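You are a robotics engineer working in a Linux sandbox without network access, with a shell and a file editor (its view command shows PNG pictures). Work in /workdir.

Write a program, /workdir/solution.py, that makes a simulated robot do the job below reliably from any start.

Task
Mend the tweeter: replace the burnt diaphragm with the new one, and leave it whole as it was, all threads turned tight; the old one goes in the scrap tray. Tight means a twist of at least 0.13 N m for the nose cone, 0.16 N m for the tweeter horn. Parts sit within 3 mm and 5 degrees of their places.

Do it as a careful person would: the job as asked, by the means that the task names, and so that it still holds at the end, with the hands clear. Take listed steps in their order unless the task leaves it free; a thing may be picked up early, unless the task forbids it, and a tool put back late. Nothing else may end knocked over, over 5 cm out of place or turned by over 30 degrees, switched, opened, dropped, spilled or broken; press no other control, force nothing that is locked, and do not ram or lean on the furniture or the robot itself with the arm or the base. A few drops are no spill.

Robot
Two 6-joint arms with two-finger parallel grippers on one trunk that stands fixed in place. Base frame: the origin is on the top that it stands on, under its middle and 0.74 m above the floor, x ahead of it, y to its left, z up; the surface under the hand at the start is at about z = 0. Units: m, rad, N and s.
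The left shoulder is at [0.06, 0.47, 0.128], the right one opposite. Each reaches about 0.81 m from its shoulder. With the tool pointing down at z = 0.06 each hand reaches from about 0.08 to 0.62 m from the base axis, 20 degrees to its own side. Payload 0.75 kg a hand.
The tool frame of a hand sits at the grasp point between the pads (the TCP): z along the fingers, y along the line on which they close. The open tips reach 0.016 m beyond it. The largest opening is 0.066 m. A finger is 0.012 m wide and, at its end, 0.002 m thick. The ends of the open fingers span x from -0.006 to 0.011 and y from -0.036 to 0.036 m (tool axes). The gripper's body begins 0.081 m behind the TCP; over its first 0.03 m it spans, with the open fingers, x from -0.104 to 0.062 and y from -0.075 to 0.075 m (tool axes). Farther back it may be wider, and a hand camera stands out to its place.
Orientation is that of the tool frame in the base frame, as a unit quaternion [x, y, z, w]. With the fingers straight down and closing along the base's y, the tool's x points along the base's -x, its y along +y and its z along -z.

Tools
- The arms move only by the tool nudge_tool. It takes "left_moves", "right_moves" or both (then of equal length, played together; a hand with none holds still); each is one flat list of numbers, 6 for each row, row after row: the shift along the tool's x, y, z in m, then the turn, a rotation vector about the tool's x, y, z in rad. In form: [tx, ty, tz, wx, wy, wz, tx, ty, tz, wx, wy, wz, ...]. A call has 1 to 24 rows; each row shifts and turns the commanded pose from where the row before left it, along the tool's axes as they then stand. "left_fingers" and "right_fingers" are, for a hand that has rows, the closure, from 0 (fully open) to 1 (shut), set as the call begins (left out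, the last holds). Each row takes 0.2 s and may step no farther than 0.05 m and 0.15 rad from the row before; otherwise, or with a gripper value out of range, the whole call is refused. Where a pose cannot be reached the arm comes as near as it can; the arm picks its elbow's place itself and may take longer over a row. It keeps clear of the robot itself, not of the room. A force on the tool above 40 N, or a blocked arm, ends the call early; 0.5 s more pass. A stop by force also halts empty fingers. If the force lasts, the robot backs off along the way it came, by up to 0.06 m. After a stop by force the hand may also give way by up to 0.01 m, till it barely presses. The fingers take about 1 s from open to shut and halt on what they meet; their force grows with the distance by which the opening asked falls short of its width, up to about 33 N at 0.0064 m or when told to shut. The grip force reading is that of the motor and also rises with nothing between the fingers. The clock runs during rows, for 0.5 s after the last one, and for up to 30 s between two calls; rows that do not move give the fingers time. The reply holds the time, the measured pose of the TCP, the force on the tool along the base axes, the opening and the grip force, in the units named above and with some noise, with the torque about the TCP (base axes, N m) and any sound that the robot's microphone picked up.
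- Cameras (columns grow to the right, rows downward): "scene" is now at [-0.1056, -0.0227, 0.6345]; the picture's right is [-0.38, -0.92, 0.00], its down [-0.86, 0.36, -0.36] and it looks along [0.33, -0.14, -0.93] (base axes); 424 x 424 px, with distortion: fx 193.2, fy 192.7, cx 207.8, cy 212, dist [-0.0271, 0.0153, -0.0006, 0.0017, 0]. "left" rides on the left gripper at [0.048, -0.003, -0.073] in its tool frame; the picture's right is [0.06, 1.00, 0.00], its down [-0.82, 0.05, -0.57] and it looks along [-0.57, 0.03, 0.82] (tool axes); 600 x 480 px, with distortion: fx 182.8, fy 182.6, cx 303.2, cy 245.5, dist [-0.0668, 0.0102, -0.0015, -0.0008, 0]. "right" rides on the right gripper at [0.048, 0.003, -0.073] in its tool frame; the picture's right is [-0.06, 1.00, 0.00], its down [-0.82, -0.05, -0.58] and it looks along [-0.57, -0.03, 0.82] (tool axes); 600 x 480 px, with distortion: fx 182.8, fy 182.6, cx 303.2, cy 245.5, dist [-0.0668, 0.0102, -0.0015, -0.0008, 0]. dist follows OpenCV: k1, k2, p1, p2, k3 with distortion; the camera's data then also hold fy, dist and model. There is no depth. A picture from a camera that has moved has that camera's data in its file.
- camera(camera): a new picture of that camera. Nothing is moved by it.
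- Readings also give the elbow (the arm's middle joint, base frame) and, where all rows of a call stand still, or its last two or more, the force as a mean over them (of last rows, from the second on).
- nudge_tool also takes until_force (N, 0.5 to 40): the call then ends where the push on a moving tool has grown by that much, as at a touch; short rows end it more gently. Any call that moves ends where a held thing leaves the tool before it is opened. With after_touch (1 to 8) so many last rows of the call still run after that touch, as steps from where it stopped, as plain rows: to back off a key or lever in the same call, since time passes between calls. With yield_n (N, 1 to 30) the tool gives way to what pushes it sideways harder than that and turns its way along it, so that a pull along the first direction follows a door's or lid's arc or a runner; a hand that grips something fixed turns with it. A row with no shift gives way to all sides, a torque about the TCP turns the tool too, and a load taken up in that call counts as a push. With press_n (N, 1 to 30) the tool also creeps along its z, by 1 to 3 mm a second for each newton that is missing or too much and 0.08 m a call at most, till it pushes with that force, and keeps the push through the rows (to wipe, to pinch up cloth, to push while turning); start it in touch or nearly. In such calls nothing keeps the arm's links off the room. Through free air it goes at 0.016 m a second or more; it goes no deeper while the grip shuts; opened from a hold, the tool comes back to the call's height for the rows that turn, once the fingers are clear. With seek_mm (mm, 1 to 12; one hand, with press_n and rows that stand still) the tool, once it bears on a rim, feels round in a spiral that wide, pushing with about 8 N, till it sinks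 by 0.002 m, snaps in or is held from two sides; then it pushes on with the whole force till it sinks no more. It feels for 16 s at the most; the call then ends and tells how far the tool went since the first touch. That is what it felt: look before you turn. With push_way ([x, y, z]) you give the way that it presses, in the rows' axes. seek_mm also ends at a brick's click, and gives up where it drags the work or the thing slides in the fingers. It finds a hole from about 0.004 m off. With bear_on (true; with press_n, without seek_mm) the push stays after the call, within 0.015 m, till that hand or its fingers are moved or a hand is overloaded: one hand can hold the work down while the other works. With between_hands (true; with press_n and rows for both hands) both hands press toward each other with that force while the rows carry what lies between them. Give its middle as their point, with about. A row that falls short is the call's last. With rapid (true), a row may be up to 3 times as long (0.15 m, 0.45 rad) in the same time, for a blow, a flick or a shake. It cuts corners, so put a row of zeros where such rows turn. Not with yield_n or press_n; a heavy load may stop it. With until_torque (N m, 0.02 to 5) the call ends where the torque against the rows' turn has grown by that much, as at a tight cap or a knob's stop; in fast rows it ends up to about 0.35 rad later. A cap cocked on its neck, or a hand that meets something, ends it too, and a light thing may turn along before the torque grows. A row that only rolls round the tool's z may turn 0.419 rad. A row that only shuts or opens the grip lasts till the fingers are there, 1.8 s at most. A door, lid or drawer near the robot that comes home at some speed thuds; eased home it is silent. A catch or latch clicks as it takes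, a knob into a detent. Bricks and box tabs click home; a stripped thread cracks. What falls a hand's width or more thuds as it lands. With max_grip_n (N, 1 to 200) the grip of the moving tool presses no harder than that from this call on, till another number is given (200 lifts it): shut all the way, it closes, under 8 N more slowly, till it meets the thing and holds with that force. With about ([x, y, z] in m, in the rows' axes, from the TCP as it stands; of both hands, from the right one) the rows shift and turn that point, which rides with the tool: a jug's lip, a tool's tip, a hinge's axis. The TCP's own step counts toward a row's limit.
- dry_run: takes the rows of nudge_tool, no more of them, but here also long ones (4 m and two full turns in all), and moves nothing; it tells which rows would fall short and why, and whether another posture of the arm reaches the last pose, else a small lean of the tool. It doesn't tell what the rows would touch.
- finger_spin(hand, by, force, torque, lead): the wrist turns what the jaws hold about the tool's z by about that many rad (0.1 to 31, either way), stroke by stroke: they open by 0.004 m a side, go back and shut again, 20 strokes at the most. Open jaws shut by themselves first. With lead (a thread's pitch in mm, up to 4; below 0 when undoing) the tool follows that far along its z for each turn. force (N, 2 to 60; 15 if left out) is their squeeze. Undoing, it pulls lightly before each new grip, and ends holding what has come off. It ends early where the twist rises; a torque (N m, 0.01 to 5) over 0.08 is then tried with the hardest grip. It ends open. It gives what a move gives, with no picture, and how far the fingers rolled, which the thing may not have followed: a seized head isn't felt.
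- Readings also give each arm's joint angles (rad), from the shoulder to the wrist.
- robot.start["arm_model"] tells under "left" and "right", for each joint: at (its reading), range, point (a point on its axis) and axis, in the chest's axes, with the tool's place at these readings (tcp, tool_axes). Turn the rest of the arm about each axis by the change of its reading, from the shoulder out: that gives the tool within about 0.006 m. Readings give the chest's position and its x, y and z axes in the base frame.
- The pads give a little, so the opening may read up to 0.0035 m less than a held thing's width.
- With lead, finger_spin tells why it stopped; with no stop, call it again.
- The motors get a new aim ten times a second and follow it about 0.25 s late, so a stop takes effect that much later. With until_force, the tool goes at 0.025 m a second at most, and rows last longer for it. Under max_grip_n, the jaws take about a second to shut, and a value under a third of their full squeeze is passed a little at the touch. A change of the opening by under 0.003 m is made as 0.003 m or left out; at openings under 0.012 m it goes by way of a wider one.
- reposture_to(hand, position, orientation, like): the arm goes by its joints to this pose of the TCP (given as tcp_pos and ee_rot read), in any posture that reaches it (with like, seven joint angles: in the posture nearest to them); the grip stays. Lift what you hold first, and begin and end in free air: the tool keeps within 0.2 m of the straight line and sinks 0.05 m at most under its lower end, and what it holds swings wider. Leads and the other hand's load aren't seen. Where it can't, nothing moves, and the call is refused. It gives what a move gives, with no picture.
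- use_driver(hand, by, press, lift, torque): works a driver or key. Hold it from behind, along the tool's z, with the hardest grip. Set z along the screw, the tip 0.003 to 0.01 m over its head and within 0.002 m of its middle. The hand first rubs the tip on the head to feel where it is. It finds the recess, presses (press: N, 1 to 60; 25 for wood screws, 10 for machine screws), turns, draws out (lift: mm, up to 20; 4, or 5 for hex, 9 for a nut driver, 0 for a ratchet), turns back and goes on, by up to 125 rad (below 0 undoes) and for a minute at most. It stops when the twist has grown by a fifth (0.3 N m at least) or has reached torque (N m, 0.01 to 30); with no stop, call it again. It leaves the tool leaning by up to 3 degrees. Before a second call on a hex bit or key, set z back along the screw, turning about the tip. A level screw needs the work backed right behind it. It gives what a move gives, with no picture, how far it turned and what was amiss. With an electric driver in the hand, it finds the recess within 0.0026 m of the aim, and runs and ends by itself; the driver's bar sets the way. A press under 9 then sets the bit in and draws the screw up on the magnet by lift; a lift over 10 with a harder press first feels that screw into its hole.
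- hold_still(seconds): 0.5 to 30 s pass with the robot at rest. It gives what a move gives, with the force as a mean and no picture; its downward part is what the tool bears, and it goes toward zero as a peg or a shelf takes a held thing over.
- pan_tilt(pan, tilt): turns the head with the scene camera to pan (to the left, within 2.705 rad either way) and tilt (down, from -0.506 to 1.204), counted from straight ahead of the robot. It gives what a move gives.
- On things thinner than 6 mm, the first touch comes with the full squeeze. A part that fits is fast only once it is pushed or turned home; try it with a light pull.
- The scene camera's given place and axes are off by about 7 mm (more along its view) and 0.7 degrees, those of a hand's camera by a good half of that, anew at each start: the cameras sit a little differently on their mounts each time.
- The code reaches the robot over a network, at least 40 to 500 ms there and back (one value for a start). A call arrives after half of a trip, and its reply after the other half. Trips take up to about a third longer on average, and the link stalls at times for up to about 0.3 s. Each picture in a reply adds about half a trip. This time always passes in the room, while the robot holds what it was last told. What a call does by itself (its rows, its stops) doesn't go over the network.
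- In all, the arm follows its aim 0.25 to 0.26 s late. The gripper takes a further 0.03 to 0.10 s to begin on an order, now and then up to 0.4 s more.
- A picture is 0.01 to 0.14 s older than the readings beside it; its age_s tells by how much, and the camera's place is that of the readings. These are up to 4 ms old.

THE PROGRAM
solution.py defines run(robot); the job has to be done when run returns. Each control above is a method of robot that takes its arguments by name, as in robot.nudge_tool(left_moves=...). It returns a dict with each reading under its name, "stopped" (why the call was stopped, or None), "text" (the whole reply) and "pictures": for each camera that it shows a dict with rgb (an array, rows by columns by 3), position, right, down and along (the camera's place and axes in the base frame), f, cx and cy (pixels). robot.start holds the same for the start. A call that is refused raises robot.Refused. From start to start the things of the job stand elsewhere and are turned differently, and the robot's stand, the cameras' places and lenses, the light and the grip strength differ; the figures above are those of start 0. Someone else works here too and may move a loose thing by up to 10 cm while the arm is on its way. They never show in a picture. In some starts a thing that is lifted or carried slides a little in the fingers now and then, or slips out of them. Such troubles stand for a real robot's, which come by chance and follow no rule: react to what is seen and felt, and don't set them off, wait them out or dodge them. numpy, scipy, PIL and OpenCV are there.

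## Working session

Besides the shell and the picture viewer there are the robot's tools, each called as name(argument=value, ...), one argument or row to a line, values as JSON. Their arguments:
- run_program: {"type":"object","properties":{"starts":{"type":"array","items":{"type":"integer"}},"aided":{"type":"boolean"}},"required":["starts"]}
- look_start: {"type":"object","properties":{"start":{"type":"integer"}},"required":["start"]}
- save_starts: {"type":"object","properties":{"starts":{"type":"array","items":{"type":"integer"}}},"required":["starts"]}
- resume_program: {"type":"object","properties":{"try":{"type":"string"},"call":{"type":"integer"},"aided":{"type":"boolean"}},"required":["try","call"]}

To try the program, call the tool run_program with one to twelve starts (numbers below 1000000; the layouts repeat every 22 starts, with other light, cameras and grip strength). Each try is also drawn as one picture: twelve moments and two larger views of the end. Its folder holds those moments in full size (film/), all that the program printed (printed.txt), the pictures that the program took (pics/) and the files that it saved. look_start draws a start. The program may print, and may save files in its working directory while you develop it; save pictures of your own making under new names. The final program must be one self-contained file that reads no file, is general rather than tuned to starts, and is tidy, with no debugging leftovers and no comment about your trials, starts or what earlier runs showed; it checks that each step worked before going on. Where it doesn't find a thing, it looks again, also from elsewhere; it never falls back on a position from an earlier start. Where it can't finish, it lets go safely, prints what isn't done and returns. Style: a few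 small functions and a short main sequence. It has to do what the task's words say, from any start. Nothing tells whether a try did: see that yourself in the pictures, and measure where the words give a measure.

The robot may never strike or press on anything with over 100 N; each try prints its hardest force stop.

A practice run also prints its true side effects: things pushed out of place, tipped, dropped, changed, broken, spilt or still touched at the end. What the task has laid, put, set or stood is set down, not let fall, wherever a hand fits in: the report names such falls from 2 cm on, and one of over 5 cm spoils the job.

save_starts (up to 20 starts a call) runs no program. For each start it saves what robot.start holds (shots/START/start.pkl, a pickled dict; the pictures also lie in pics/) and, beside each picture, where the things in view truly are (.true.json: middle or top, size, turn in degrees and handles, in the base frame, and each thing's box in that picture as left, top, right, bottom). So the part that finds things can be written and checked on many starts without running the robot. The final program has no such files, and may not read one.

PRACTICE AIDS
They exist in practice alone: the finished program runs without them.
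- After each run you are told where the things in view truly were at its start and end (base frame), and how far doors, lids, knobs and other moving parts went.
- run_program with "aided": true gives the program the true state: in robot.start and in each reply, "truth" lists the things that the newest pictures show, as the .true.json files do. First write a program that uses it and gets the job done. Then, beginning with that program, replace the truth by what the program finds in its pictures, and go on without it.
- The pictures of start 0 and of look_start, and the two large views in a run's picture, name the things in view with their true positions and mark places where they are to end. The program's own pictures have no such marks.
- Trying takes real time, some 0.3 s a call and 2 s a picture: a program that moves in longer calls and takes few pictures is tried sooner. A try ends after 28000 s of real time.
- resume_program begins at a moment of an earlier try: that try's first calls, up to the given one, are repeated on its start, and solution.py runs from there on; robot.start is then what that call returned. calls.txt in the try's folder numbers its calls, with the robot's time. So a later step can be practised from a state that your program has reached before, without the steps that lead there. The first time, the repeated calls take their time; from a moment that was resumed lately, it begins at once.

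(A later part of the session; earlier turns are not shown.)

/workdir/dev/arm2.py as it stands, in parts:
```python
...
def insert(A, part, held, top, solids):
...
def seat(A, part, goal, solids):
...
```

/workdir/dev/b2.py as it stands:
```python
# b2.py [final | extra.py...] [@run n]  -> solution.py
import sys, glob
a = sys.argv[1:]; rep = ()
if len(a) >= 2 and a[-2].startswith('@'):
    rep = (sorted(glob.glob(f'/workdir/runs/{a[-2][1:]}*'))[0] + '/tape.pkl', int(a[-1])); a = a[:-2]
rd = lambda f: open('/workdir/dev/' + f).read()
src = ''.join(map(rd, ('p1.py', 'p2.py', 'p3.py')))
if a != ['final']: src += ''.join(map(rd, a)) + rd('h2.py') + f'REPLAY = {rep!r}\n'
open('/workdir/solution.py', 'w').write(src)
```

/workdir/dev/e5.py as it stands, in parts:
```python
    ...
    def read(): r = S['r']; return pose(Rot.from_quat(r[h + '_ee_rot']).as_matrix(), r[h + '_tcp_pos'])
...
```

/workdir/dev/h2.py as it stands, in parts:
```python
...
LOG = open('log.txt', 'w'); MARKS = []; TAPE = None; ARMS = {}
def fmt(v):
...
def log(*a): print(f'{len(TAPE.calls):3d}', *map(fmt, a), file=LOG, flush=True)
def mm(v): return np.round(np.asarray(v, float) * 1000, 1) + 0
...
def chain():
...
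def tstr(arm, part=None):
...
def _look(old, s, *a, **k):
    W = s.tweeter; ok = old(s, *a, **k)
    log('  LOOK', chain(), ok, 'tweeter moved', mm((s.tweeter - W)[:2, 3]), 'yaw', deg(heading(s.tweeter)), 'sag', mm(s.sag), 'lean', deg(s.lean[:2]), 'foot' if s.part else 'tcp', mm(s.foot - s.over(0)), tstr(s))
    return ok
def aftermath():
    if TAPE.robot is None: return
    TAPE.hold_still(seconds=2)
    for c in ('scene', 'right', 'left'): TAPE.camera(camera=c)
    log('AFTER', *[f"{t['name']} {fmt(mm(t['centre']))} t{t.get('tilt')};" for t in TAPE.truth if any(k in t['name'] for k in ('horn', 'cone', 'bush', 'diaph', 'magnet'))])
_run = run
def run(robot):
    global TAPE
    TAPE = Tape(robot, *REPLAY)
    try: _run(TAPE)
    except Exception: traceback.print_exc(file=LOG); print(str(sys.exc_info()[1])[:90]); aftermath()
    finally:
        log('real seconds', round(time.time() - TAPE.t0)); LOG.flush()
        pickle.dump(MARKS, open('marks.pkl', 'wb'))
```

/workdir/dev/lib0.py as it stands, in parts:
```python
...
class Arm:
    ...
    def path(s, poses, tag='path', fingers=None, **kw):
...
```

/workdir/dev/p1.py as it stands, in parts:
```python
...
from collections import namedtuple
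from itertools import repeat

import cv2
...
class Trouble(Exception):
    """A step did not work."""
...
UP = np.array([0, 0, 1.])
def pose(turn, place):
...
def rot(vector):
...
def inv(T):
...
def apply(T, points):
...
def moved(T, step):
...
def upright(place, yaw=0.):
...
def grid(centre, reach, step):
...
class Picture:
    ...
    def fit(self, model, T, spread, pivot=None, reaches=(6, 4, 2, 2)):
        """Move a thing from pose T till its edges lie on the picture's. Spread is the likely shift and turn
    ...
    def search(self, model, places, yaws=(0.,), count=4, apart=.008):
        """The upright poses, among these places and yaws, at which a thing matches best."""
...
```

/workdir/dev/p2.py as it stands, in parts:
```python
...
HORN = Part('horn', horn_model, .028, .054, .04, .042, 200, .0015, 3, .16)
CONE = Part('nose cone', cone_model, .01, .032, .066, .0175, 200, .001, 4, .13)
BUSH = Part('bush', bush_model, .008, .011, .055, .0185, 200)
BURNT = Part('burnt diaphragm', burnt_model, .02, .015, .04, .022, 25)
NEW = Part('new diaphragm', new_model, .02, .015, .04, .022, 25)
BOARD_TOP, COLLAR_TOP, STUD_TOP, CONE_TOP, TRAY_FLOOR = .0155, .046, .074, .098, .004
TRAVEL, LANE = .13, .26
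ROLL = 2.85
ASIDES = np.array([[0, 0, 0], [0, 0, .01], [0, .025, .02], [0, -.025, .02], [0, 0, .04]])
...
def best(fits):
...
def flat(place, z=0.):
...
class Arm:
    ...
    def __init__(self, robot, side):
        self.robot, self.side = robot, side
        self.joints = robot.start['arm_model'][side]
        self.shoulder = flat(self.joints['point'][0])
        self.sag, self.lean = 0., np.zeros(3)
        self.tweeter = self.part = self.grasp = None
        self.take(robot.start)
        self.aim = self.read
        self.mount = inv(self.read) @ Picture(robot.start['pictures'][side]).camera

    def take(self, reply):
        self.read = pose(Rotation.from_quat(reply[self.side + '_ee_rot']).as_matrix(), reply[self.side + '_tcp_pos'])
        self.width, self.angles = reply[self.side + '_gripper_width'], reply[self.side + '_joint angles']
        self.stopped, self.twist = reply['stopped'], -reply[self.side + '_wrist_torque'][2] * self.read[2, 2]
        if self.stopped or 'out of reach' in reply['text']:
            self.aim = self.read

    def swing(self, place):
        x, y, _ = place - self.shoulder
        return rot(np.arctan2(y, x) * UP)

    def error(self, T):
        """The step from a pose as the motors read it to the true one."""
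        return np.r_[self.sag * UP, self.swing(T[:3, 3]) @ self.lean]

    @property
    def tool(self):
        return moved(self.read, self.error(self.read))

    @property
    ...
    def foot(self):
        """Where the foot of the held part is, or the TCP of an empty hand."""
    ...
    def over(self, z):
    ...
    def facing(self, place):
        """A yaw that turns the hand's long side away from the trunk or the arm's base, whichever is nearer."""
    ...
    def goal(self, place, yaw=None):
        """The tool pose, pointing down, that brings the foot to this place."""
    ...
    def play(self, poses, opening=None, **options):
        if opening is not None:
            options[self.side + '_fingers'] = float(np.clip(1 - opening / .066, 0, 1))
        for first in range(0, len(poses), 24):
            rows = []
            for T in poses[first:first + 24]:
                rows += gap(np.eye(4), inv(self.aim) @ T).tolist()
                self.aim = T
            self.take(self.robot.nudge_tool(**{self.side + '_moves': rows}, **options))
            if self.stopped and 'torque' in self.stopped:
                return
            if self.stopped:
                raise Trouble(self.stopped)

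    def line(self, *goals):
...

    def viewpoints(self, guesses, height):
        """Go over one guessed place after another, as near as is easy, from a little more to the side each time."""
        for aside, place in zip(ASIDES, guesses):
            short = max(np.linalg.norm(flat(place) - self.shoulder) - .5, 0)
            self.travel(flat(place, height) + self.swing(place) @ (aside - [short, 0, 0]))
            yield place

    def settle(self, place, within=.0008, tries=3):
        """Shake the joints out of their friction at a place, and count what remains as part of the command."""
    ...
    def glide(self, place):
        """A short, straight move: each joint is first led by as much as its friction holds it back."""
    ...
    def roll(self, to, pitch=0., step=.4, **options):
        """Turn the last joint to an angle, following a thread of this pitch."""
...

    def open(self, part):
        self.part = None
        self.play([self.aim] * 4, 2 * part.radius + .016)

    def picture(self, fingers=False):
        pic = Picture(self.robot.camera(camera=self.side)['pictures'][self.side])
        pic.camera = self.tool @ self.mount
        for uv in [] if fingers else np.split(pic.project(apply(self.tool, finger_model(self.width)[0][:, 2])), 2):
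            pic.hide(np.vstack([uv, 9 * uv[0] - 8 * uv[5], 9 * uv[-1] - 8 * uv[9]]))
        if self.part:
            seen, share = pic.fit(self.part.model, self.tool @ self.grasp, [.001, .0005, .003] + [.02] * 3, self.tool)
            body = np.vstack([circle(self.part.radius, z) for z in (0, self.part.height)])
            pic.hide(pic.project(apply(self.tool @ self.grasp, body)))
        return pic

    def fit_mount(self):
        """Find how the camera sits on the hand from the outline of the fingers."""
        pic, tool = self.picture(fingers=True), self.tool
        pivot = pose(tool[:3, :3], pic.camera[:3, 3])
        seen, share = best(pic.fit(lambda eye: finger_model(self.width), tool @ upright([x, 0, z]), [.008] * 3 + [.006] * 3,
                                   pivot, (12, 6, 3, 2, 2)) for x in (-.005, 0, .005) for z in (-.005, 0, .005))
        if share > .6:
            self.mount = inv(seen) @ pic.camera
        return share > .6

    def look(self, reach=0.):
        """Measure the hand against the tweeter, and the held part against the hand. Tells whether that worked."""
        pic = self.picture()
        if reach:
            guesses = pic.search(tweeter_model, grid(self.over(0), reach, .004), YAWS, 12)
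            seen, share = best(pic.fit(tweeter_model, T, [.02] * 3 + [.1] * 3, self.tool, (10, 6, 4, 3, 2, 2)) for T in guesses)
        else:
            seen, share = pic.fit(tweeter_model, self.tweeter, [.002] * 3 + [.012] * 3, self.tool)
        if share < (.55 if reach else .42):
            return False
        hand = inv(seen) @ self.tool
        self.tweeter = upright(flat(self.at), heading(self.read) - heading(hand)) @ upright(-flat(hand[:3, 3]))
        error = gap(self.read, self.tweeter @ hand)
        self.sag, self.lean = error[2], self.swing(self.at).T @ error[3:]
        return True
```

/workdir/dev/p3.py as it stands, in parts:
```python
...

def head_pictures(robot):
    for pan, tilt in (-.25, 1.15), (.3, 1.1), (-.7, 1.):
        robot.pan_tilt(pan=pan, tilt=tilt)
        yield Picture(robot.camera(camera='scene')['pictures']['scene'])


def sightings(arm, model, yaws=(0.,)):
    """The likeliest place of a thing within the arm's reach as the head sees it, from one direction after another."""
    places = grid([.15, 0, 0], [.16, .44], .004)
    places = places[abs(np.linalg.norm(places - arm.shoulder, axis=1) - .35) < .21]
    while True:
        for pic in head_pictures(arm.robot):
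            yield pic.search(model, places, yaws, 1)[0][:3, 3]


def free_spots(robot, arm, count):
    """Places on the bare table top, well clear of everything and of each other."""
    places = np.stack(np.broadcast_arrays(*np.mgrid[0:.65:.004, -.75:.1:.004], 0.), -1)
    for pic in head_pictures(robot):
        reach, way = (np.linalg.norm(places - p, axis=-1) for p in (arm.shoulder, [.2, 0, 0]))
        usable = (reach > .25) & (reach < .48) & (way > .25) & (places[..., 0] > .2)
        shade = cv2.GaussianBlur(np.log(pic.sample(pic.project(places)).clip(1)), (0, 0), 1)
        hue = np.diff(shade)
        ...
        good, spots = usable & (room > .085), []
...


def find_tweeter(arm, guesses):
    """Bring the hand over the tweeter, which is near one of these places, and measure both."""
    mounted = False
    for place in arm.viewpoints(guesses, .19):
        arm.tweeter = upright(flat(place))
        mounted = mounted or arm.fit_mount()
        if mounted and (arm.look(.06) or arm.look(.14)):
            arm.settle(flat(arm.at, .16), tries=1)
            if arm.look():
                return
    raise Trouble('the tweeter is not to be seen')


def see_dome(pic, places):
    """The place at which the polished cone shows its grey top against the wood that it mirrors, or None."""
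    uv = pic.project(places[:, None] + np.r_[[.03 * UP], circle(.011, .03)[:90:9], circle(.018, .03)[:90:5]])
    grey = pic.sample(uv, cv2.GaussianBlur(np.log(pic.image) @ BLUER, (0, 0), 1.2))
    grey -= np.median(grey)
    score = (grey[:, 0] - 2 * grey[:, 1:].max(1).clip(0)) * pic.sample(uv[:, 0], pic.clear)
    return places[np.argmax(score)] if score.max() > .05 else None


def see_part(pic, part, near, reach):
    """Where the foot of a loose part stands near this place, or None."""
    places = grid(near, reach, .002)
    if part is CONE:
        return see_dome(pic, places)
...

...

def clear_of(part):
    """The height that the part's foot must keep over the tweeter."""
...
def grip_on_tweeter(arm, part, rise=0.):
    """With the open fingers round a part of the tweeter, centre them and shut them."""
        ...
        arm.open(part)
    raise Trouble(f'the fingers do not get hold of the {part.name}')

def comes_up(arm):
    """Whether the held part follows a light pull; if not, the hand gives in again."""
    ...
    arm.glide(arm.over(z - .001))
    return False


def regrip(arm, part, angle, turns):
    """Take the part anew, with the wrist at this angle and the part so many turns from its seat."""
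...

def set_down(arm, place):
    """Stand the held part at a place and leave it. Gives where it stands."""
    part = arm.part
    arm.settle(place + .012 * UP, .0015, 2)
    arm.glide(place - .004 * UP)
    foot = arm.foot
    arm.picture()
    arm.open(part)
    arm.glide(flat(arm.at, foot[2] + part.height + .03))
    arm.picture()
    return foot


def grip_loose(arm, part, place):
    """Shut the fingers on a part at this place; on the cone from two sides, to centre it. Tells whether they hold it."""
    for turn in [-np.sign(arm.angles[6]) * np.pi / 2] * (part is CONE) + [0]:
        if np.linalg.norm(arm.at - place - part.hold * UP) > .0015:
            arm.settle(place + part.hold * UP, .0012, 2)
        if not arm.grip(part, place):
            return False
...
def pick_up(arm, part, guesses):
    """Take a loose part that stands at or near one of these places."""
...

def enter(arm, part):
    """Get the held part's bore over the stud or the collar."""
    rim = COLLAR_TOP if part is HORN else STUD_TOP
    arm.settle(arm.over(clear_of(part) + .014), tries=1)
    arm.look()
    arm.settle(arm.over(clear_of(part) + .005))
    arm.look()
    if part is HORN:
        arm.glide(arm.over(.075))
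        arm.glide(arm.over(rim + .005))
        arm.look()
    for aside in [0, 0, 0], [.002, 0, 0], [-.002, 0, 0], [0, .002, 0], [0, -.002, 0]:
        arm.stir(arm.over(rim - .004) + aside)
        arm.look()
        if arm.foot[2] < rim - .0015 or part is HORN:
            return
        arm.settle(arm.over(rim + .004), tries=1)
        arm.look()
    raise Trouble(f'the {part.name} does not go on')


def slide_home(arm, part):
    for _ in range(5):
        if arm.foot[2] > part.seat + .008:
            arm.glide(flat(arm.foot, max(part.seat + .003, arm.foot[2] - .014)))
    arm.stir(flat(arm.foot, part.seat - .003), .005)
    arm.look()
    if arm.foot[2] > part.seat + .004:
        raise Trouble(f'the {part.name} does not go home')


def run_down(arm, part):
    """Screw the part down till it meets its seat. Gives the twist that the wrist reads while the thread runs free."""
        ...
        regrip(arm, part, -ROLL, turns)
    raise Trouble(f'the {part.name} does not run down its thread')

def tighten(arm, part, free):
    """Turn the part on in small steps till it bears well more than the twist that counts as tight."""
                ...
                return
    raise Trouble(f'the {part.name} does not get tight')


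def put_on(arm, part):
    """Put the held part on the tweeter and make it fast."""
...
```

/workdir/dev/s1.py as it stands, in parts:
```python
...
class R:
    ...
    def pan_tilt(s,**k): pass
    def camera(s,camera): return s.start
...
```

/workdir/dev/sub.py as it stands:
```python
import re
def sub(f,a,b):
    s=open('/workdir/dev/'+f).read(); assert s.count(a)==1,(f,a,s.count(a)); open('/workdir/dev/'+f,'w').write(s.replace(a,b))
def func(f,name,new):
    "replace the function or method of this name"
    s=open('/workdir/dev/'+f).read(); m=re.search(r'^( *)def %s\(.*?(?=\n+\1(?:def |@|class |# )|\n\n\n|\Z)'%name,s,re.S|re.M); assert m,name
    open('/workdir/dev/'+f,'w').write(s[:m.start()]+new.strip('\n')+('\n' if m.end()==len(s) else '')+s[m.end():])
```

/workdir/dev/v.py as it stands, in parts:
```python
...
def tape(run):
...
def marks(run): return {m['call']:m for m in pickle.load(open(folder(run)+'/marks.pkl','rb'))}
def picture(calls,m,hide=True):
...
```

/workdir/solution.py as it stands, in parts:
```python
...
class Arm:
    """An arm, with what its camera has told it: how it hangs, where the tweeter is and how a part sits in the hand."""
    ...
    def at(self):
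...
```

```bash
cd /workdir/dev && cat > g2.py <<'E'
# g2.py RUN... : height of the top part on the tweeter as seen after release, against truth
from v import *
def height(pic,part,W):
    out=[]
    for rise in (0,.003,.006):
        T=upright(W[:3,3]+(part.seat+rise)*UP)
        out.append(pic.fit(part.model,T,[.0007,.0007,.005,.02,.02,.001],T@upright(part.height*UP),(3,2,2)))
    T,s=best(out); return (apply(T,part.height/2*UP)[2]-part.height/2-W[2,3]-part.seat),s
for run in sys.argv[1:]:
    C=tape(run); M=marks(run); order=[NEW,BUSH,CONE,HORN]; i=0; out=[]
    seen=set()
    for k,m in M.items():
        tw=[f for f in m['fits'] if f[0]=='tweeter']
        if m['tag'] in('put_on/look','put_on/slide_home/look') or m['tag'].endswith('grip_on_tweeter/look') and i in(2,3) and i not in seen:
            P=order[i]
            if 'slide' in m['tag'] and P is not NEW: continue
            if 'grip_on' in m['tag']: seen.add(i)
            pic=picture(C,m); W=tw[0][1]
            pic.camera=upright([0,0,0])@inv(W)@pic.camera
            z,s=height(pic,P,np.eye(4)); t=[t for t in m['truth'] if P.name in t['name']][0]
            out.append(f"{P.name[:4]}{'*' if m['tag']!='put_on/look' else ''} {z*1e3:+.1f}/{(t['centre'][2]-P.height/2-P.seat)*1e3:.1f} ({s:.2f})")
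            i+=m['tag']=='put_on/look'
    print(run[4:],*out)
E
python3 g2.py 021_start{1,21,11,8} 022_start1{00,01,02,03,04,05,07,10,12,13}; grep -h "run_down/roll" ../runs/022_start10[1-4]/log.txt | sed -E 's/.*foot \[[^ ]+ [^ ]+ ([^ ]+)\].* q6 ([^ ]+) .*Tz ([^ ]+) .*TRUE (....) \[[^ ]+ [^ ]+ ([^ ]+)\].* (t[0-9]+) my[^ ]* ?(STOP)?.*/\4 z\5 q\2 T\3 \6 \7/' | tr '\n' ';' | cut -c1-1800
```

```text
start1 new * +1.1/2.5 (0.56) new  +0.2/0.5 (0.80) bush +3.1/0.5 (0.42) nose* +4.1/3.0 (0.64) nose -1.0/0.0 (0.68) horn* +0.6/3.0 (0.43) horn -0.6/0.0 (0.69)
start21 new * +0.5/2.5 (0.57) new  -0.1/0.5 (0.75) bush -1.0/0.5 (0.48) nose* +2.7/4.0 (0.62) nose -1.5/0.0 (0.64) horn* +2.3/3.0 (0.57) horn -0.6/0.0 (0.68)
start11 new * -0.5/0.5 (0.69) new  +0.8/0.5 (0.80) bush -8.3/0.5 (0.73) nose* +2.1/3.0 (0.78) nose -0.6/0.0 (0.72) horn* +1.9/3.0 (0.48) horn +0.2/0.0 (0.61)
start8 new * -1.3/0.5 (0.76) new  -0.4/0.5 (0.77) bush +4.0/0.5 (0.44) nose* +4.6/4.0 (0.67) nose -1.8/0.0 (0.59) horn* +2.2/4.0 (0.51) horn -0.8/0.0 (0.63)
start100 new * +3.7/5.5 (0.71)
start101 new * -0.8/0.5 (0.54) new  +0.3/0.5 (0.86) bush -1.1/0.5 (0.39) nose* -1.9/3.0 (0.67) nose -0.9/0.0 (0.87) horn* +2.4/3.0 (0.64) horn +1.3/0.0 (0.78)
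start102 new * -0.8/0.5 (0.74) new  +0.9/0.5 (0.83) bush +3.7/0.5 (0.62) nose* +4.2/4.0 (0.83) nose +1.3/0.0 (0.73) horn* +2.5/3.0 (0.56) horn +0.4/0.0 (0.69)
start103 new * -1.0/0.5 (0.71) new  +0.6/0.5 (0.83) bush -5.0/0.5 (0.58) nose* +3.3/3.0 (0.88) nose +0.6/0.0 (0.86) horn* +2.3/3.0 (0.57) horn +0.5/0.0 (0.70)
start104 new * -0.7/0.5 (0.59) new  +0.3/0.5 (0.78) bush +0.4/0.5 (0.44) nose* +4.4/3.0 (0.79) nose -0.6/0.0 (0.62) horn* +2.5/3.0 (0.53) horn -0.6/0.0 (0.77)
start105 new * +3.9/4.5 (0.77)
start107 new * -0.8/0.5 (0.57) new  -0.2/0.5 (0.82) bush -1.9/0.5 (0.47) nose* +0.1/3.0 (0.64) nose -1.5/0.0 (0.62) horn* +2.6/3.0 (0.51) horn +0.3/0.0 (0.75)
start110 new * -0.4/0.5 (0.56) new  +1.2/0.5 (0.80) bush +1.2/0.5 (0.40) nose* +3.6/3.0 (0.73) nose -1.2/0.0 (0.77) horn* +1.8/3.0 (0.46) horn -0.6/0.0 (0.76)
start112 new * -0.8/0.5 (0.68) new  -0.1/0.5 (0.82) bush +2.8/0.5 (0.53) nose* +3.9/3.0 (0.83) nose -0.8/0.0 (0.81) horn* +2.3/3.0 (0.55) horn +0.0/0.0 (0.74)
start113 new * -0.8/0.5 (0.68) new  +0.1/0.5 (0.83) bush +3.7/0.5 (0.39) nose* +3.8/3.0 (0.80) nose -1.3/0.0 (0.80) horn* +3.3/3.0 (0.60) horn -0.1/0.0 (0.77)
nose z69 q2.85 T0.14 t0 ;nose z68 q2.833 T0.03 t0 ;nose z67 q2.841 T0.1 t0 ;nose z66 q2.84 T0.06 t0 ;nose z66 q-0.922 T0.13 t0 ;nose z66 q0.274 T-0.24 t0 STOP;horn z43 q2.836 T0.12 t0 ;horn z42 q2.833 T0.13 t0 ;horn z41 q2.836 T0.12 t0 ;horn z40 q-1.258 T-0.2 t0 STOP;nose z71 q2.834 T0.04 t0 ;nose z69 q2.838 T0.08 t0 ;nose z68 q2.841 T0.12 t0 ;nose z67 q2.831 T0.05 t0 ;nose z67 q-0.956 T0.12 t0 ;nose z67 q0.941 T0.13 t0 ;nose z66 q2.833 T0.1 t0 ;nose z66 q-0.939 T0.12 t0 ;nose z66 q0.028 T-0.24 t0 STOP;horn z43 q2.843 T0.1 t0 ;horn z42 q2.84 T0.13 t0 ;horn z41 q2.834 T0.09 t0 ;horn z40 q-1.232 T-0.23 t0 STOP;nose z69 q2.838 T0.07 t0 ;nose z68 q2.831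 T0.09 t0 ;nose z67 q2.845 T0.06 t0 ;nose z66 q2.827 T0.1 t0 ;nose z66 q-0.96 T0.09 t0 ;nose z66 q0.178 T-0.26 t0 STOP;horn z43 q2.843 T0.07 t0 ;horn z42 q2.836 T0.12 t0 ;horn z41 q2.827 T0.12 t0 ;horn z40 q-1.286 T-0.22 t0 STOP;nose z69 q2.834 T0.09 t0 ;nose z68 q2.845 T0.11 t0 ;nose z67 q2.84 T0.1 t0 ;nose z66 q2.841 T0.09 t0 ;nose z66 q-0.962 T0.11 t0 ;nose z66 q0.291 T-0.19 t0 STOP;horn z43 q2.841 T0.09 t0 ;horn z42 q2.834 T0.13 t0 ;horn z41 q2.838 T0.17 t0 ;horn z40 q-1.236 T-0.26 t0 STOP;
```

```bash
cd /workdir && cat > dev/sl.py <<'E'
# sl.py RUN... : estimated minus true foot height of the held part, call by call (jumps only)
import sys,re,glob
for run in sys.argv[1:]:
  for d in sorted(glob.glob(f'/workdir/runs/{run}*')):
    last=None; out=[]
    for l in open(d+'/log.txt'):
        m=re.match(r'\s*(\d+) (\S+) t(\d+) . (foot|tcp) \[(\S+) (\S+) (\S+)\].* w (\S+) (\S+) TRUE (....) \[(\S+) (\S+) (\S+)\] y\d+ t(\d+)',l)
        if not m: continue
        if m[4]=='tcp': last=None; continue
        e=float(m[7])-float(m[13]); 
        if last and last[3]==m[10] and abs(e-last[0])>2.6 and float(m[13])>20 and (m[11],m[12],m[13])!=last[2]: out.append(f'{m[1]} {m[2][-18:]} {m[10]} z{last[1]}>{m[13]} {e-last[0]:+.1f}')
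        last=(e,m[13],(m[11],m[12],m[13]),m[10])
    print(d[-12:],' | '.join(out))
E
python3 dev/sl.py 021 022 | cut -c1-420
```

```text
s/021_start1 
/021_start10 49 take_off/glide horn z87>45 +56.8
/021_start11 
/021_start21 
s/021_start7 
s/021_start8 153 /viewpoints/travel burn z94.5>105.5 +2.7
022_start100 55 travel horn z115>41 +3.8
022_start101 54 travel horn z113>34 +2.9 | 100 travel nose z98>103 -3.4 | 123 travel bush z92.5>40.5 -3.5 | 229 put_on/travel bush z20.5>98.5 +5.7 | 312 put_on/travel horn z20>114 +4.3
022_start102 56 travel horn z113>38 +3.7
022_start103 
022_start104 328 put_on/roll horn z120>117 +3.2
022_start105 105 travel nose z92>61 +4.3 | 129 travel bush z91.5>38.5 +3.3
022_start106 53 travel horn z119>43 +3.1 | 102 travel nose z94>41 +4.9 | 125 travel bush z82.5>38.5 +4.5
022_start107 57 travel horn z115>41 +2.6 | 127 travel bush z94.5>39.5 +3.4 | 237 put_on/travel bush z20.5>107.5 -3.0 | 267 put_on/travel nose z20>125 -3.3 | 328 put_on/roll horn z119>116 +3.2
022_start108 
022_start110 
022_start112 
022_start113 
```

```bash
cd /workdir/dev && cat > g3.py <<'E'
# shares of tweeter looks by tag; shares of part fits when present / absent
from v import *
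import collections
def height(pic,part):
    out=[]
    for rise in (0,.003,.006):
        T=upright((part.seat+rise)*UP)
        out.append(pic.fit(part.model,T,[.0007,.0007,.005,.02,.02,.001],T@upright(part.height*UP),(3,2,2)))
    T,s=best(out); return (apply(T,part.height/2*UP)[2]-part.height/2-part.seat),s
S=collections.defaultdict(list); P=collections.defaultdict(list)
for run in sys.argv[1:]:
    C=tape(run); M=marks(run); order=[HORN,CONE,BUSH,BURNT]; n=0
    for k,m in M.items():
        tw=[f for f in m['fits'] if f[0]=='tweeter']
        if not tw: continue
        S[m['tag'][-22:]+' '+str(m['part'])].append(tw[0][2])
        if m['tag']=='take_off/look' and not m['part']:
            i=n//2; 
            if n%2==0:
                pic=picture(C,m); pic.camera=inv(tw[0][1])@pic.camera
                P[order[i].name+' there'].append(height(pic,order[i]))
                if i: P[order[i-1].name+' absent'].append(height(pic,order[i-1]))
            n+=1
        if m['tag']=='find_tweeter/look' or m['tag'].endswith('find_tweeter/look') and m['side']=='left':
            if m['side']=='left':
                pic=picture(C,m); pic.camera=inv(tw[0][1])@pic.camera
                for p in (BURNT,NEW): P[p.name+' absent'].append(height(pic,p))
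for k,v in S.items(): print(k.ljust(40),len(v),np.percentile(v,[0,10,50]).round(2))
for k,v in P.items(): v=np.array(v); print(k.ljust(24),len(v),'share',np.sort(v[:,1]).round(2)[[0,1,len(v)//2,-2,-1]],'z',(np.sort(v[:,0])*1e3).round(1)[[0,1,len(v)//2,-2,-1]])
E
python3 g3.py 021_start{1,21,11,8} 022_start1{00,01,02,03,04,05,07,08,10,12,13}
```

```text
find_tweeter/look None                   30 [0.62 0.68 0.71]
take_off/look None                       120 [0.61 0.66 0.74]
f/grip_on_tweeter/look None              60 [0.47 0.54 0.63]
w/grip_on_tweeter/look None              28 [0.53 0.57 0.68]
unscrew/comes_up/look horn               30 [0.82 0.83 0.87]
take_off/look horn                       15 [0.83 0.86 0.92]
unscrew/comes_up/look nose cone          30 [0.79 0.82 0.86]
take_off/look nose cone                  15 [0.87 0.87 0.89]
take_off/look bush                       15 [0.78 0.79 0.86]
take_off/look burnt diaphragm            15 [0.75 0.78 0.86]
over/find_tweeter/look None              28 [0.75 0.8  0.87]
hand_over/look new diaphragm             14 [0.12 0.47 0.59]
put_on/enter/look new diaphragm          50 [0.72 0.76 0.82]
put_on/slide_home/look new diaphragm     14 [0.52 0.55 0.67]
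put_on/look None                         48 [0.41 0.62 0.74]
put_on/enter/look bush                   40 [0.72 0.75 0.81]
put_on/slide_home/look bush              12 [0.59 0.64 0.72]
put_on/enter/look nose cone              48 [0.77 0.82 0.86]
e/grip_on_tweeter/look None              38 [0.32 0.54 0.63]
put_on/enter/look horn                   48 [0.79 0.83 0.89]
p/grip_on_tweeter/look None              150 [0.48 0.55 0.67]
horn there               15 share [0.54 0.6  0.68 0.71 0.76] z [-0.2 -0.1  0.6  1.1  1.5]
nose cone there          15 share [0.7  0.71 0.8  0.87 0.87] z [-1.1  0.3  1.6  2.9  3.3]
horn absent              15 share [0.32 0.32 0.35 0.4  0.43] z [-3.9 -2.3  2.   5.5  7.9]
bush there               15 share [0.51 0.53 0.59 0.73 0.79] z [-1.4 -0.4  1.7  3.7  4. ]
nose cone absent         15 share [0.3  0.31 0.34 0.41 0.42] z [-3.4 -1.8  4.2  7.4  9.3]
burnt diaphragm there    15 share [0.58 0.58 0.65 0.75 0.77] z [0.3 1.2 2.7 4.  4.3]
bush absent              15 share [0.04 0.04 0.07 0.11 0.15] z [-6.1 -3.3  5.1  6.4  6.7]
burnt diaphragm absent   28 share [0.25 0.32 0.45 0.61 0.74] z [-7.7 -7.4  0.8  6.6  7.9]
new diaphragm absent     28 share [0.01 0.02 0.08 0.15 0.17] z [-8.9 -8.4 -6.7  6.3  8.2]
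```

```bash
cd /workdir/dev && mkdir -p old022 && cp p1.py p2.py p3.py h2.py old022/ && cat > /tmp/ed.py <<'E'
import sys; sys.path.insert(0,'/workdir/dev')
from sub import *
sub('p2.py',"TRAVEL, LANE = .13, .26\n","TRAVEL = .13\n")
sub('p2.py',"""        self.tweeter = self.part = self.grasp = None
""","""        self.tweeter = self.part = self.grasp = self.left_at = None
        self.mounted = False
""")
func('p2.py','take','''
    def take(self, reply):
        def own(name):
            return reply[f'{self.side}_{name}']
        self.read = pose(Rotation.from_quat(own('ee_rot')).as_matrix(), own('tcp_pos'))
        self.width, self.angles, self.stopped = own('gripper_width'), own('joint angles'), reply['stopped']
        self.push, self.twist = own('contact_force')[2], own('wrist_torque')[2]
        if self.stopped or 'out of reach' in reply['text']:
            self.aim = self.read

    def polar(self, place):
        x, y, _ = place - self.shoulder
        return np.hypot(x, y), np.arctan2(y, x)

    def within(self, place, near, far):
        """The nearest place at such a distance from the shoulder."""
        r = self.polar(place)[0]
        return place + flat(place - self.shoulder) * (np.clip(r, near, far) / r - 1)
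''')
func('p2.py','swing','''
    def swing(self, place):
        return rot(self.polar(place)[1] * UP)
''')
sub('p2.py',"""            if self.stopped and 'torque' in self.stopped:
                return
""","""            if self.part and (self.width < 2 * self.part.radius - .008 or 'left the tool' in str(self.stopped)):
                self.left_at, self.part = self.foot, None
                raise Trouble('it has slipped out of the fingers')
            if self.stopped and 'torque' in self.stopped:
                return
""")
func('p2.py','travel','''
    def arc(self, start, end):
        """Places that lead round the shoulder: far enough out to spare the elbow, and in front of the leaflet."""
        count = int(abs(self.polar(start)[1] - self.polar(end)[1]) / .25)
        for r, a in np.linspace(self.polar(start), self.polar(end), count + 2) if count else []:
            r = max(min(r, .2 / max(np.cos(a), .01)), .27)
            yield self.shoulder + [r * np.cos(a), r * np.sin(a), min(start[2], end[2])]

    def travel(self, place, opening=None):
        """Go up, across and down to a place that has room for the arm to sag."""
        start, end = (self.within(flat(p, max(p[2], TRAVEL)), .23, 1) for p in (self.foot, place))
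        way = [self.goal(p, self.facing(p)) for p in (*self.arc(start, end), end, place)]
        self.play(self.line(self.goal(start), *way), opening)
        self.settle(place, tries=1)
        if np.linalg.norm(self.foot - place) > .03:
            raise Trouble(f'the {self.side} hand does not get where it has to go')
''')
func('p2.py','viewpoints','''
    def viewpoints(self, guesses, height):
        """Go over one guessed place after another, as near as is easy, from a little more to the side each time."""
        for aside, place in zip(ASIDES, guesses):
            self.travel(self.within(flat(place, height), .23, .5) + self.swing(place) @ aside)
            yield place
''')
func('p2.py','stir','''
    def stir(self, place, wiggle=0.):
        """Press toward a place in shrinking circles, so that a hole finds its pin."""
        end = self.line(self.goal(place))[-1]
        steps = [np.r_[.007 * (1 - k / 30) * np.r_[np.cos(a), np.sin(a)], .003 * np.cos(a * 5 / 3), 0, 0, wiggle * np.sin(a * 5 / 4)]
                 for k, a in enumerate(np.arange(21) * .4 * np.pi)]
        self.play([moved(end, step) for step in steps] + [end])
''')
func('p2.py','open','''
    def open(self, part):
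        if self.part:
            self.left_at, self.part = self.foot, None
        self.play([self.aim] * 4, 2 * part.radius + .016)
''')
sub('p2.py',"""            seen, share = pic.fit(self.part.model, self.tool @ self.grasp, [.001, .0005, .003] + [.02] * 3, self.tool)
""","")
sub('p2.py',"""            self.mount = inv(seen) @ pic.camera
        return share > .6
""","""            self.mount, self.mounted = inv(seen) @ pic.camera, True
""")
sub('p2.py','''"""Measure the hand against the tweeter, and the held part against the hand. Tells whether that worked."""''',
 '''"""Measure the hand against the tweeter. Gives the picture if that worked, else None."""''')
sub('p2.py',"""            return False
        hand =""","""            return None
        hand =""")
sub('p2.py',"""self.swing(self.at).T @ error[3:]
        return True""","""self.swing(self.at).T @ error[3:]
        pic.camera = self.tool @ self.mount
        return pic""")

func('p3.py','free_spots',open('/workdir/dev/p3.py').read().split('def free_spots')[1].split('\n\n\n')[0].join(['def free_spots','']).replace('(robot, arm, count)','(arm, count)').replace('head_pictures(robot)','head_pictures(arm.robot)'))
func('p3.py','find_tweeter','''
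def find_tweeter(arm, guesses):
    """Bring the hand over the tweeter, which is near one of these places, and measure both."""
    for place in arm.viewpoints(guesses, .19):
        arm.tweeter = upright(flat(place))
        if not arm.mounted:
            arm.fit_mount()
        if arm.mounted and (arm.look(.06) or arm.look(.14)):
            arm.settle(flat(arm.foot, .16), tries=1)
            if arm.look():
                return
    raise Trouble('the tweeter is not to be seen')


def approach(arm, z, angle=None, opening=None):
    """Go over the tweeter, with the wrist at an angle if one is given, and find it anew if it has been moved."""
    for _ in range(3):
        arm.travel(arm.over(z), opening)
        if angle:
            arm.roll(angle)
        pic = arm.look()
        if pic:
            return pic
        find_tweeter(arm, repeat(arm.over(0)))
    raise Trouble('the tweeter is not to be seen from close by')
''')
func('p3.py','see_part','''
def fit_part(pic, part, guesses, spread, least):
    T, share = best(pic.fit(part.model, T, spread, T @ upright(part.height * UP), (4, 3, 2, 2)) for T in guesses)
    return apply(T, part.height / 2 * UP) - part.height / 2 * UP if share > least else None


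def see_part(pic, part, near, reach):
    """Where the foot of a loose part stands near this place, or None."""
    places = grid(near, reach, .002)
    if part is CONE:
        return see_dome(pic, places)
    spread = [.006, .006, .005, .2, .2, .001] if part is NEW else [.004, .004, .0001, .01, .01, .001]
    return fit_part(pic, part, pic.search(part.model, places), spread, .3)


def see_rise(arm, pic, part):
    """How far above its seat a part lies on the tweeter, or None if it is not seen there."""
    guesses = [upright(arm.over(part.seat + rise)) for rise in (0, .003, .006)]
    place = fit_part(pic, part, guesses, [.0007, .0007, .005, .02, .02, .001], .48) if pic else None
    return None if place is None else place[2] - part.seat
''')
sub('p3.py','''def clear_of(part):''','''def rim_of(part):
    """The height at which the part's bore goes over the collar or the stud."""
    return COLLAR_TOP if part is HORN else STUD_TOP


def clear_of(part):''')
func('p3.py','unscrew','''
def unscrew(arm, part, turns):
    """Undo the held part, which is so many turns from its seat, till it follows a pull."""
    for stroke in range(12):
        if turns > part.turns - .2 and comes_up(arm):
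            return
        if stroke:
            regrip(arm, part, ROLL, turns)
        turns += ROLL / np.pi
        arm.roll(-ROLL, part.pitch, until_torque=.2 if turns > part.turns else 1)
    raise Trouble('it does not come off')
''')
func('p3.py','take_off','''
def take_off(arm, part, rise=0.):
    """Take the top part off the tweeter and hold it clear."""
    top = max(part.seat + part.height + rise, STUD_TOP)
    approach(arm, max(top + .045, TRAVEL), part.pitch and ROLL, 2 * part.radius + .016)
    arm.settle(arm.over(top + .024))
    arm.look()
    arm.glide(arm.over(part.seat + rise + part.hold))
    grip_on_tweeter(arm, part, rise)
    if part.pitch:
        unscrew(arm, part, rise / part.pitch)
    for _ in range(8):
        if arm.foot[2] > clear_of(part) + .008:
            arm.look()
            return arm.roll(arm.angles[0])
        arm.glide(arm.over(arm.foot[2] + .012))
    raise Trouble('it sticks')
''')
func('p3.py','set_down','''
def set_down(arm, place):
    """Lower the held part at a place till it is felt to stand, and leave it. Gives where it stands."""
    part = arm.part
    arm.settle(place + .014 * UP, .0015, 2)
    for _ in range(12):
        z = arm.foot[2]
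        arm.glide(flat(place, z - .003))
        if arm.push > 6 and z - arm.foot[2] < .002 or arm.foot[2] < place[2] - .008:
            break
    arm.open(part)
    arm.glide(flat(arm.at, arm.left_at[2] + part.height + .03))
    return arm.left_at


def park(arm, spot):
    arm.travel(spot + .04 * UP)
    return set_down(arm, spot)
''')
sub('p3.py',"""            arm.picture()
            arm.glide(arm.foot + .02 * UP)
            return
        arm.open(part)
    raise Trouble(f'the {part.name} could not be picked up')""","""            return arm.glide(arm.foot + .02 * UP)
        arm.open(part)
    raise Trouble('it could not be picked up')""")
sub('p3.py',"f'the fingers do not get hold of the {part.name}'","'the fingers do not get hold of it'")
sub('p3.py',"f'the {part.name} does not run down its thread'","'it does not run down its thread'")
sub('p3.py',"f'the {part.name} does not get tight'","'it does not get tight'")
func('p3.py','hand_over','''
def board_corner(arm):
    """The corner of the tweeter's board that both arms reach best."""
    corners = apply(arm.tweeter, [[x, y, BOARD_TOP] for x in (-.066, .066) for y in (-.048, .048)])
    return min(corners, key=lambda p: (np.linalg.norm(p[:2]) < .11, np.linalg.norm(abs(p) + abs(arm.shoulder) * [-1, 1, 0])))


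def lay_on_board(arm):
    arm.travel(board_corner(arm) + .05 * UP)
    arm.look()
    return flat(set_down(arm, board_corner(arm)), BOARD_TOP)
''')
func('p3.py','enter','''
def enter(arm, part):
    """Get the held part's bore over the stud or the collar."""
    rim = rim_of(part)
    arm.settle(arm.over(clear_of(part) + .005))
    arm.look()
    if part is HORN:
        arm.glide(arm.over(.075))
        arm.glide(arm.over(rim + .005))
        arm.look()
    for aside in [0, 0, 0], [.002, 0, 0], [-.002, 0, 0], [0, .002, 0], [0, -.002, 0]:
        arm.stir(arm.over(rim - .004) + aside)
        arm.look()
        if arm.foot[2] < rim - .0015 or part is HORN:
            return
        arm.settle(arm.over(rim + .004), tries=1)
        arm.look()
    raise Trouble('it does not go on')
''')
E
python3 /tmp/ed.py && grep -n "def free_spots" -A4 p3.py | cut -c1-150
```

```text
19:def free_spots(arm, count):
20-    """Places on the bare table top, well clear of everything and of each other."""
21-    places = np.stack(np.broadcast_arrays(*np.mgrid[0:.65:.004, -.75:.1:.004], 0.), -1)
22-    for pic in head_pictures(arm.robot):
23-        reach, way = (np.linalg.norm(places - p, axis=-1) for p in (arm.shoulder, [.2, 0, 0]))
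```

```bash
cd /workdir/dev && cat > /tmp/ed.py <<'E'
import sys; sys.path.insert(0,'/workdir/dev')
from sub import *
func('p3.py','slide_home','''
def slide_home(arm, part):
    """Let the held part down the stud and wiggle it into its seat."""
    for _ in range(5):
        if arm.foot[2] > part.seat + .011:
            arm.glide(flat(arm.foot, max(part.seat + .008, arm.foot[2] - .014)))
    arm.stir(flat(arm.foot, part.seat + .002), .1)
    arm.stir(flat(arm.foot, part.seat - .003), .1)
''')
s=open('/workdir/dev/p3.py').read()
s=s[:s.index('def put_on')]+'''def put_on(arm):
    """Put the held part on the tweeter, make it fast and see that it sits."""
    part = arm.part
    approach(arm, clear_of(part) + .025, part.pitch and -ROLL)
    enter(arm, part)
    if part.pitch:
        tighten(arm, part, run_down(arm, part))
    else:
        slide_home(arm, part)
    arm.open(part)
    arm.glide(arm.over(max(part.seat + part.height, STUD_TOP) + .03))
    rise = see_rise(arm, arm.look(), part)
    if part is not BUSH and rise and rise > .0027:
        raise Trouble('it does not sit on its seat')


def let_go(arm, part, spot):
    """Free the hand: a held part stays on the tweeter if it is on it, else it is stood at the spot."""
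    if arm.part and (arm.foot[2] > rim_of(part) + .002 or np.linalg.norm(flat(arm.foot) - arm.over(0)) > .01):
        park(arm, spot)
    else:
        arm.open(part)
        arm.travel(flat(arm.at, max(arm.at[2], TRAVEL)))


def take_again(arm, part):
    """Find a part that has left the hand, on the tweeter or near where it left, and take it."""
    x, y, _ = apply(inv(arm.tweeter), arm.left_at)
    if np.hypot(x, y) < .03:
        rise = see_rise(arm, approach(arm, max(part.seat + part.height + .04, TRAVEL)), part)
        if rise is not None:
            return take_off(arm, part, max(rise, 0))
    pick_up(arm, part, repeat(flat(arm.left_at, BOARD_TOP * (abs(x) < .08 and abs(y) < .0625))))


def move(arm, part, take, put, spot):
    """Take a part and put it; after a mishap, free the hand and begin again. Gives what the putting gives."""
    arm.left_at = None
    for _ in range(4):
        try:
            (take if arm.left_at is None else take_again)(arm, part)
            return put(arm)
        except Trouble as trouble:
            print(f'Trouble with the {part.name}: {trouble}.')
            let_go(arm, part, spot)
    raise Trouble(f'the {part.name} could not be dealt with')


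def rest(arm):
    arm.travel(arm.shoulder * [0, .9, 0] + [.3, 0, .26], .066)


def mend(left, right):
    """Do the steps of the job one by one, pausing after each."""
    rest(left)
    rest(right)
    spots = dict(zip((HORN, CONE, BUSH), free_spots(right, 3)))
    find_tweeter(right, sightings(right, far_tweeter_model))
    for part, spot in spots.items():
        spots[part] = move(right, part, take_off, partial(park, spot=spot), spot)
        yield
    move(right, BURNT, take_off, scrap, board_corner(right))
    yield
    rest(right)
    find_tweeter(left, repeat(right.over(0)))
    guesses = (place + .006 * UP for place in sightings(left, far_diaphragm_model))
    spots[NEW] = move(left, NEW, partial(pick_up, guesses=guesses), lay_on_board, board_corner(left))
    rest(left)
    for part in NEW, BUSH, CONE, HORN:
        move(right, part, partial(pick_up, guesses=repeat(spots[part])), put_on, spots[part])
        yield


def run(robot):
    left, right = Arm(robot, 'left'), Arm(robot, 'right')
    to_do = [f'take off the {p.name}' for p in (HORN, CONE, BUSH)] + ['scrap the burnt diaphragm']
    to_do += [f'fit the {p.name}' for p in (NEW, BUSH, CONE, HORN)]
    try:
        for _ in mend(left, right):
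            to_do.pop(0)
    except (Trouble, robot.Refused) as trouble:
        print(f'Stopped: {trouble}.')
    print('Not done: ' + ', '.join(to_do) + '.' if to_do else 'The tweeter is mended.')
    for arm in left, right:
        with suppress(Trouble, robot.Refused):
            rest(arm)
'''
open('/workdir/dev/p3.py','w').write(s)
sub('p1.py',"from itertools import repeat\n","from contextlib import suppress\nfrom functools import partial\nfrom itertools import repeat\n")
sub('h2.py',"""log('  LOOK', chain(), ok,""","""log('  LOOK', chain(), bool(ok),""")
sub('h2.py',"""    try: _run(TAPE)
    except Exception: traceback.print_exc(file=LOG); print(str(sys.exc_info()[1])[:90]); aftermath()
""","""    try: _run(TAPE)
    except Exception: traceback.print_exc(file=LOG); _print('CRASH', str(sys.exc_info()[1])[:90])
    else: aftermath()
""")
sub('h2.py',"_run = run\n","""_print = print
def print(*a, **k):
    _print(*a, **k)
    if not k: log('PRINT', *a, *[f"{t['name']} {fmt(mm(t['centre']))} t{t.get('tilt')};" for t in TAPE.truth if 'magnet' in t['name'] or t['name'].split()[-1] in a[0]])
_see_rise = see_rise
def see_rise(arm, pic, part):
    r = _see_rise(arm, pic, part); log('  RISE', part.name, r and mm(r), tstr(arm, part)); return r
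_run = run
""")
sub('h2.py',"""    for c in ('scene', 'right', 'left'): TAPE.camera(camera=c)
""","""    TAPE.pan_tilt(pan=-.4, tilt=1.15); TAPE.camera(camera='scene')
""")
sub('h2.py',"""    TAPE.hold_still(seconds=2)
""","")
E
python3 /tmp/ed.py
cat > e22.py <<'E'


# ---- experiment: ways to get the disc into the collar
def _old(arm, part):
    arm.glide(flat(arm.foot, part.seat + .003)); arm.stir(flat(arm.foot, part.seat - .003))
def _two(arm, part, w=.1):
    arm.glide(flat(arm.foot, part.seat + .008))
    arm.stir(flat(arm.foot, part.seat + .002), w); arm.stir(flat(arm.foot, part.seat - .003), w)
def _plain(arm, part): _two(arm, part, 0)
def _one(arm, part):
    arm.glide(flat(arm.foot, part.seat + .008)); arm.stir(flat(arm.foot, part.seat - .002), .1)
def mend(left, right):
    rest(left); rest(right)
    spots = dict(zip((HORN, CONE, BUSH), free_spots(right, 3)))
    find_tweeter(right, sightings(right, far_tweeter_model))
    for part, spot in spots.items():
        spots[part] = move(right, part, take_off, partial(park, spot=spot), spot)
        yield
    arm, part, rng = right, BURNT, np.random.default_rng(int(abs(right.over(0)[1]) * 1e6))
    approach(arm, TRAVEL, 0, .056); arm.settle(arm.over(.098)); arm.look(); arm.glide(arm.over(.062))
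    for i in range(16):
        f = (_old, _two, _plain, _one)[i % 4]
        grip_on_tweeter(arm, part)
        arm.glide(arm.over(.05)); arm.glide(arm.over(.064))
        a = rng.uniform(0, 7); arm.glide(arm.over(.055) + [.0025 * np.cos(a), .0025 * np.sin(a), 0])
        f(arm, part); held = tstr(arm, part); arm.open(part)
        log('TRIAL', f.__name__, held, tstr(arm, part))
        arm.roll(arm.angles[0] + rng.uniform(-.5, .5))
    arm.glide(arm.over(.1))
    move(right, BURNT, take_off, scrap, board_corner(right))
    yield
E
python3 b2.py e22.py && python3 -c "import ast;ast.parse(open('/workdir/solution.py').read())" && python3 -m pyflakes /workdir/solution.py 2>&1 | head
```

```text
python3.13: No module named pyflakes
```

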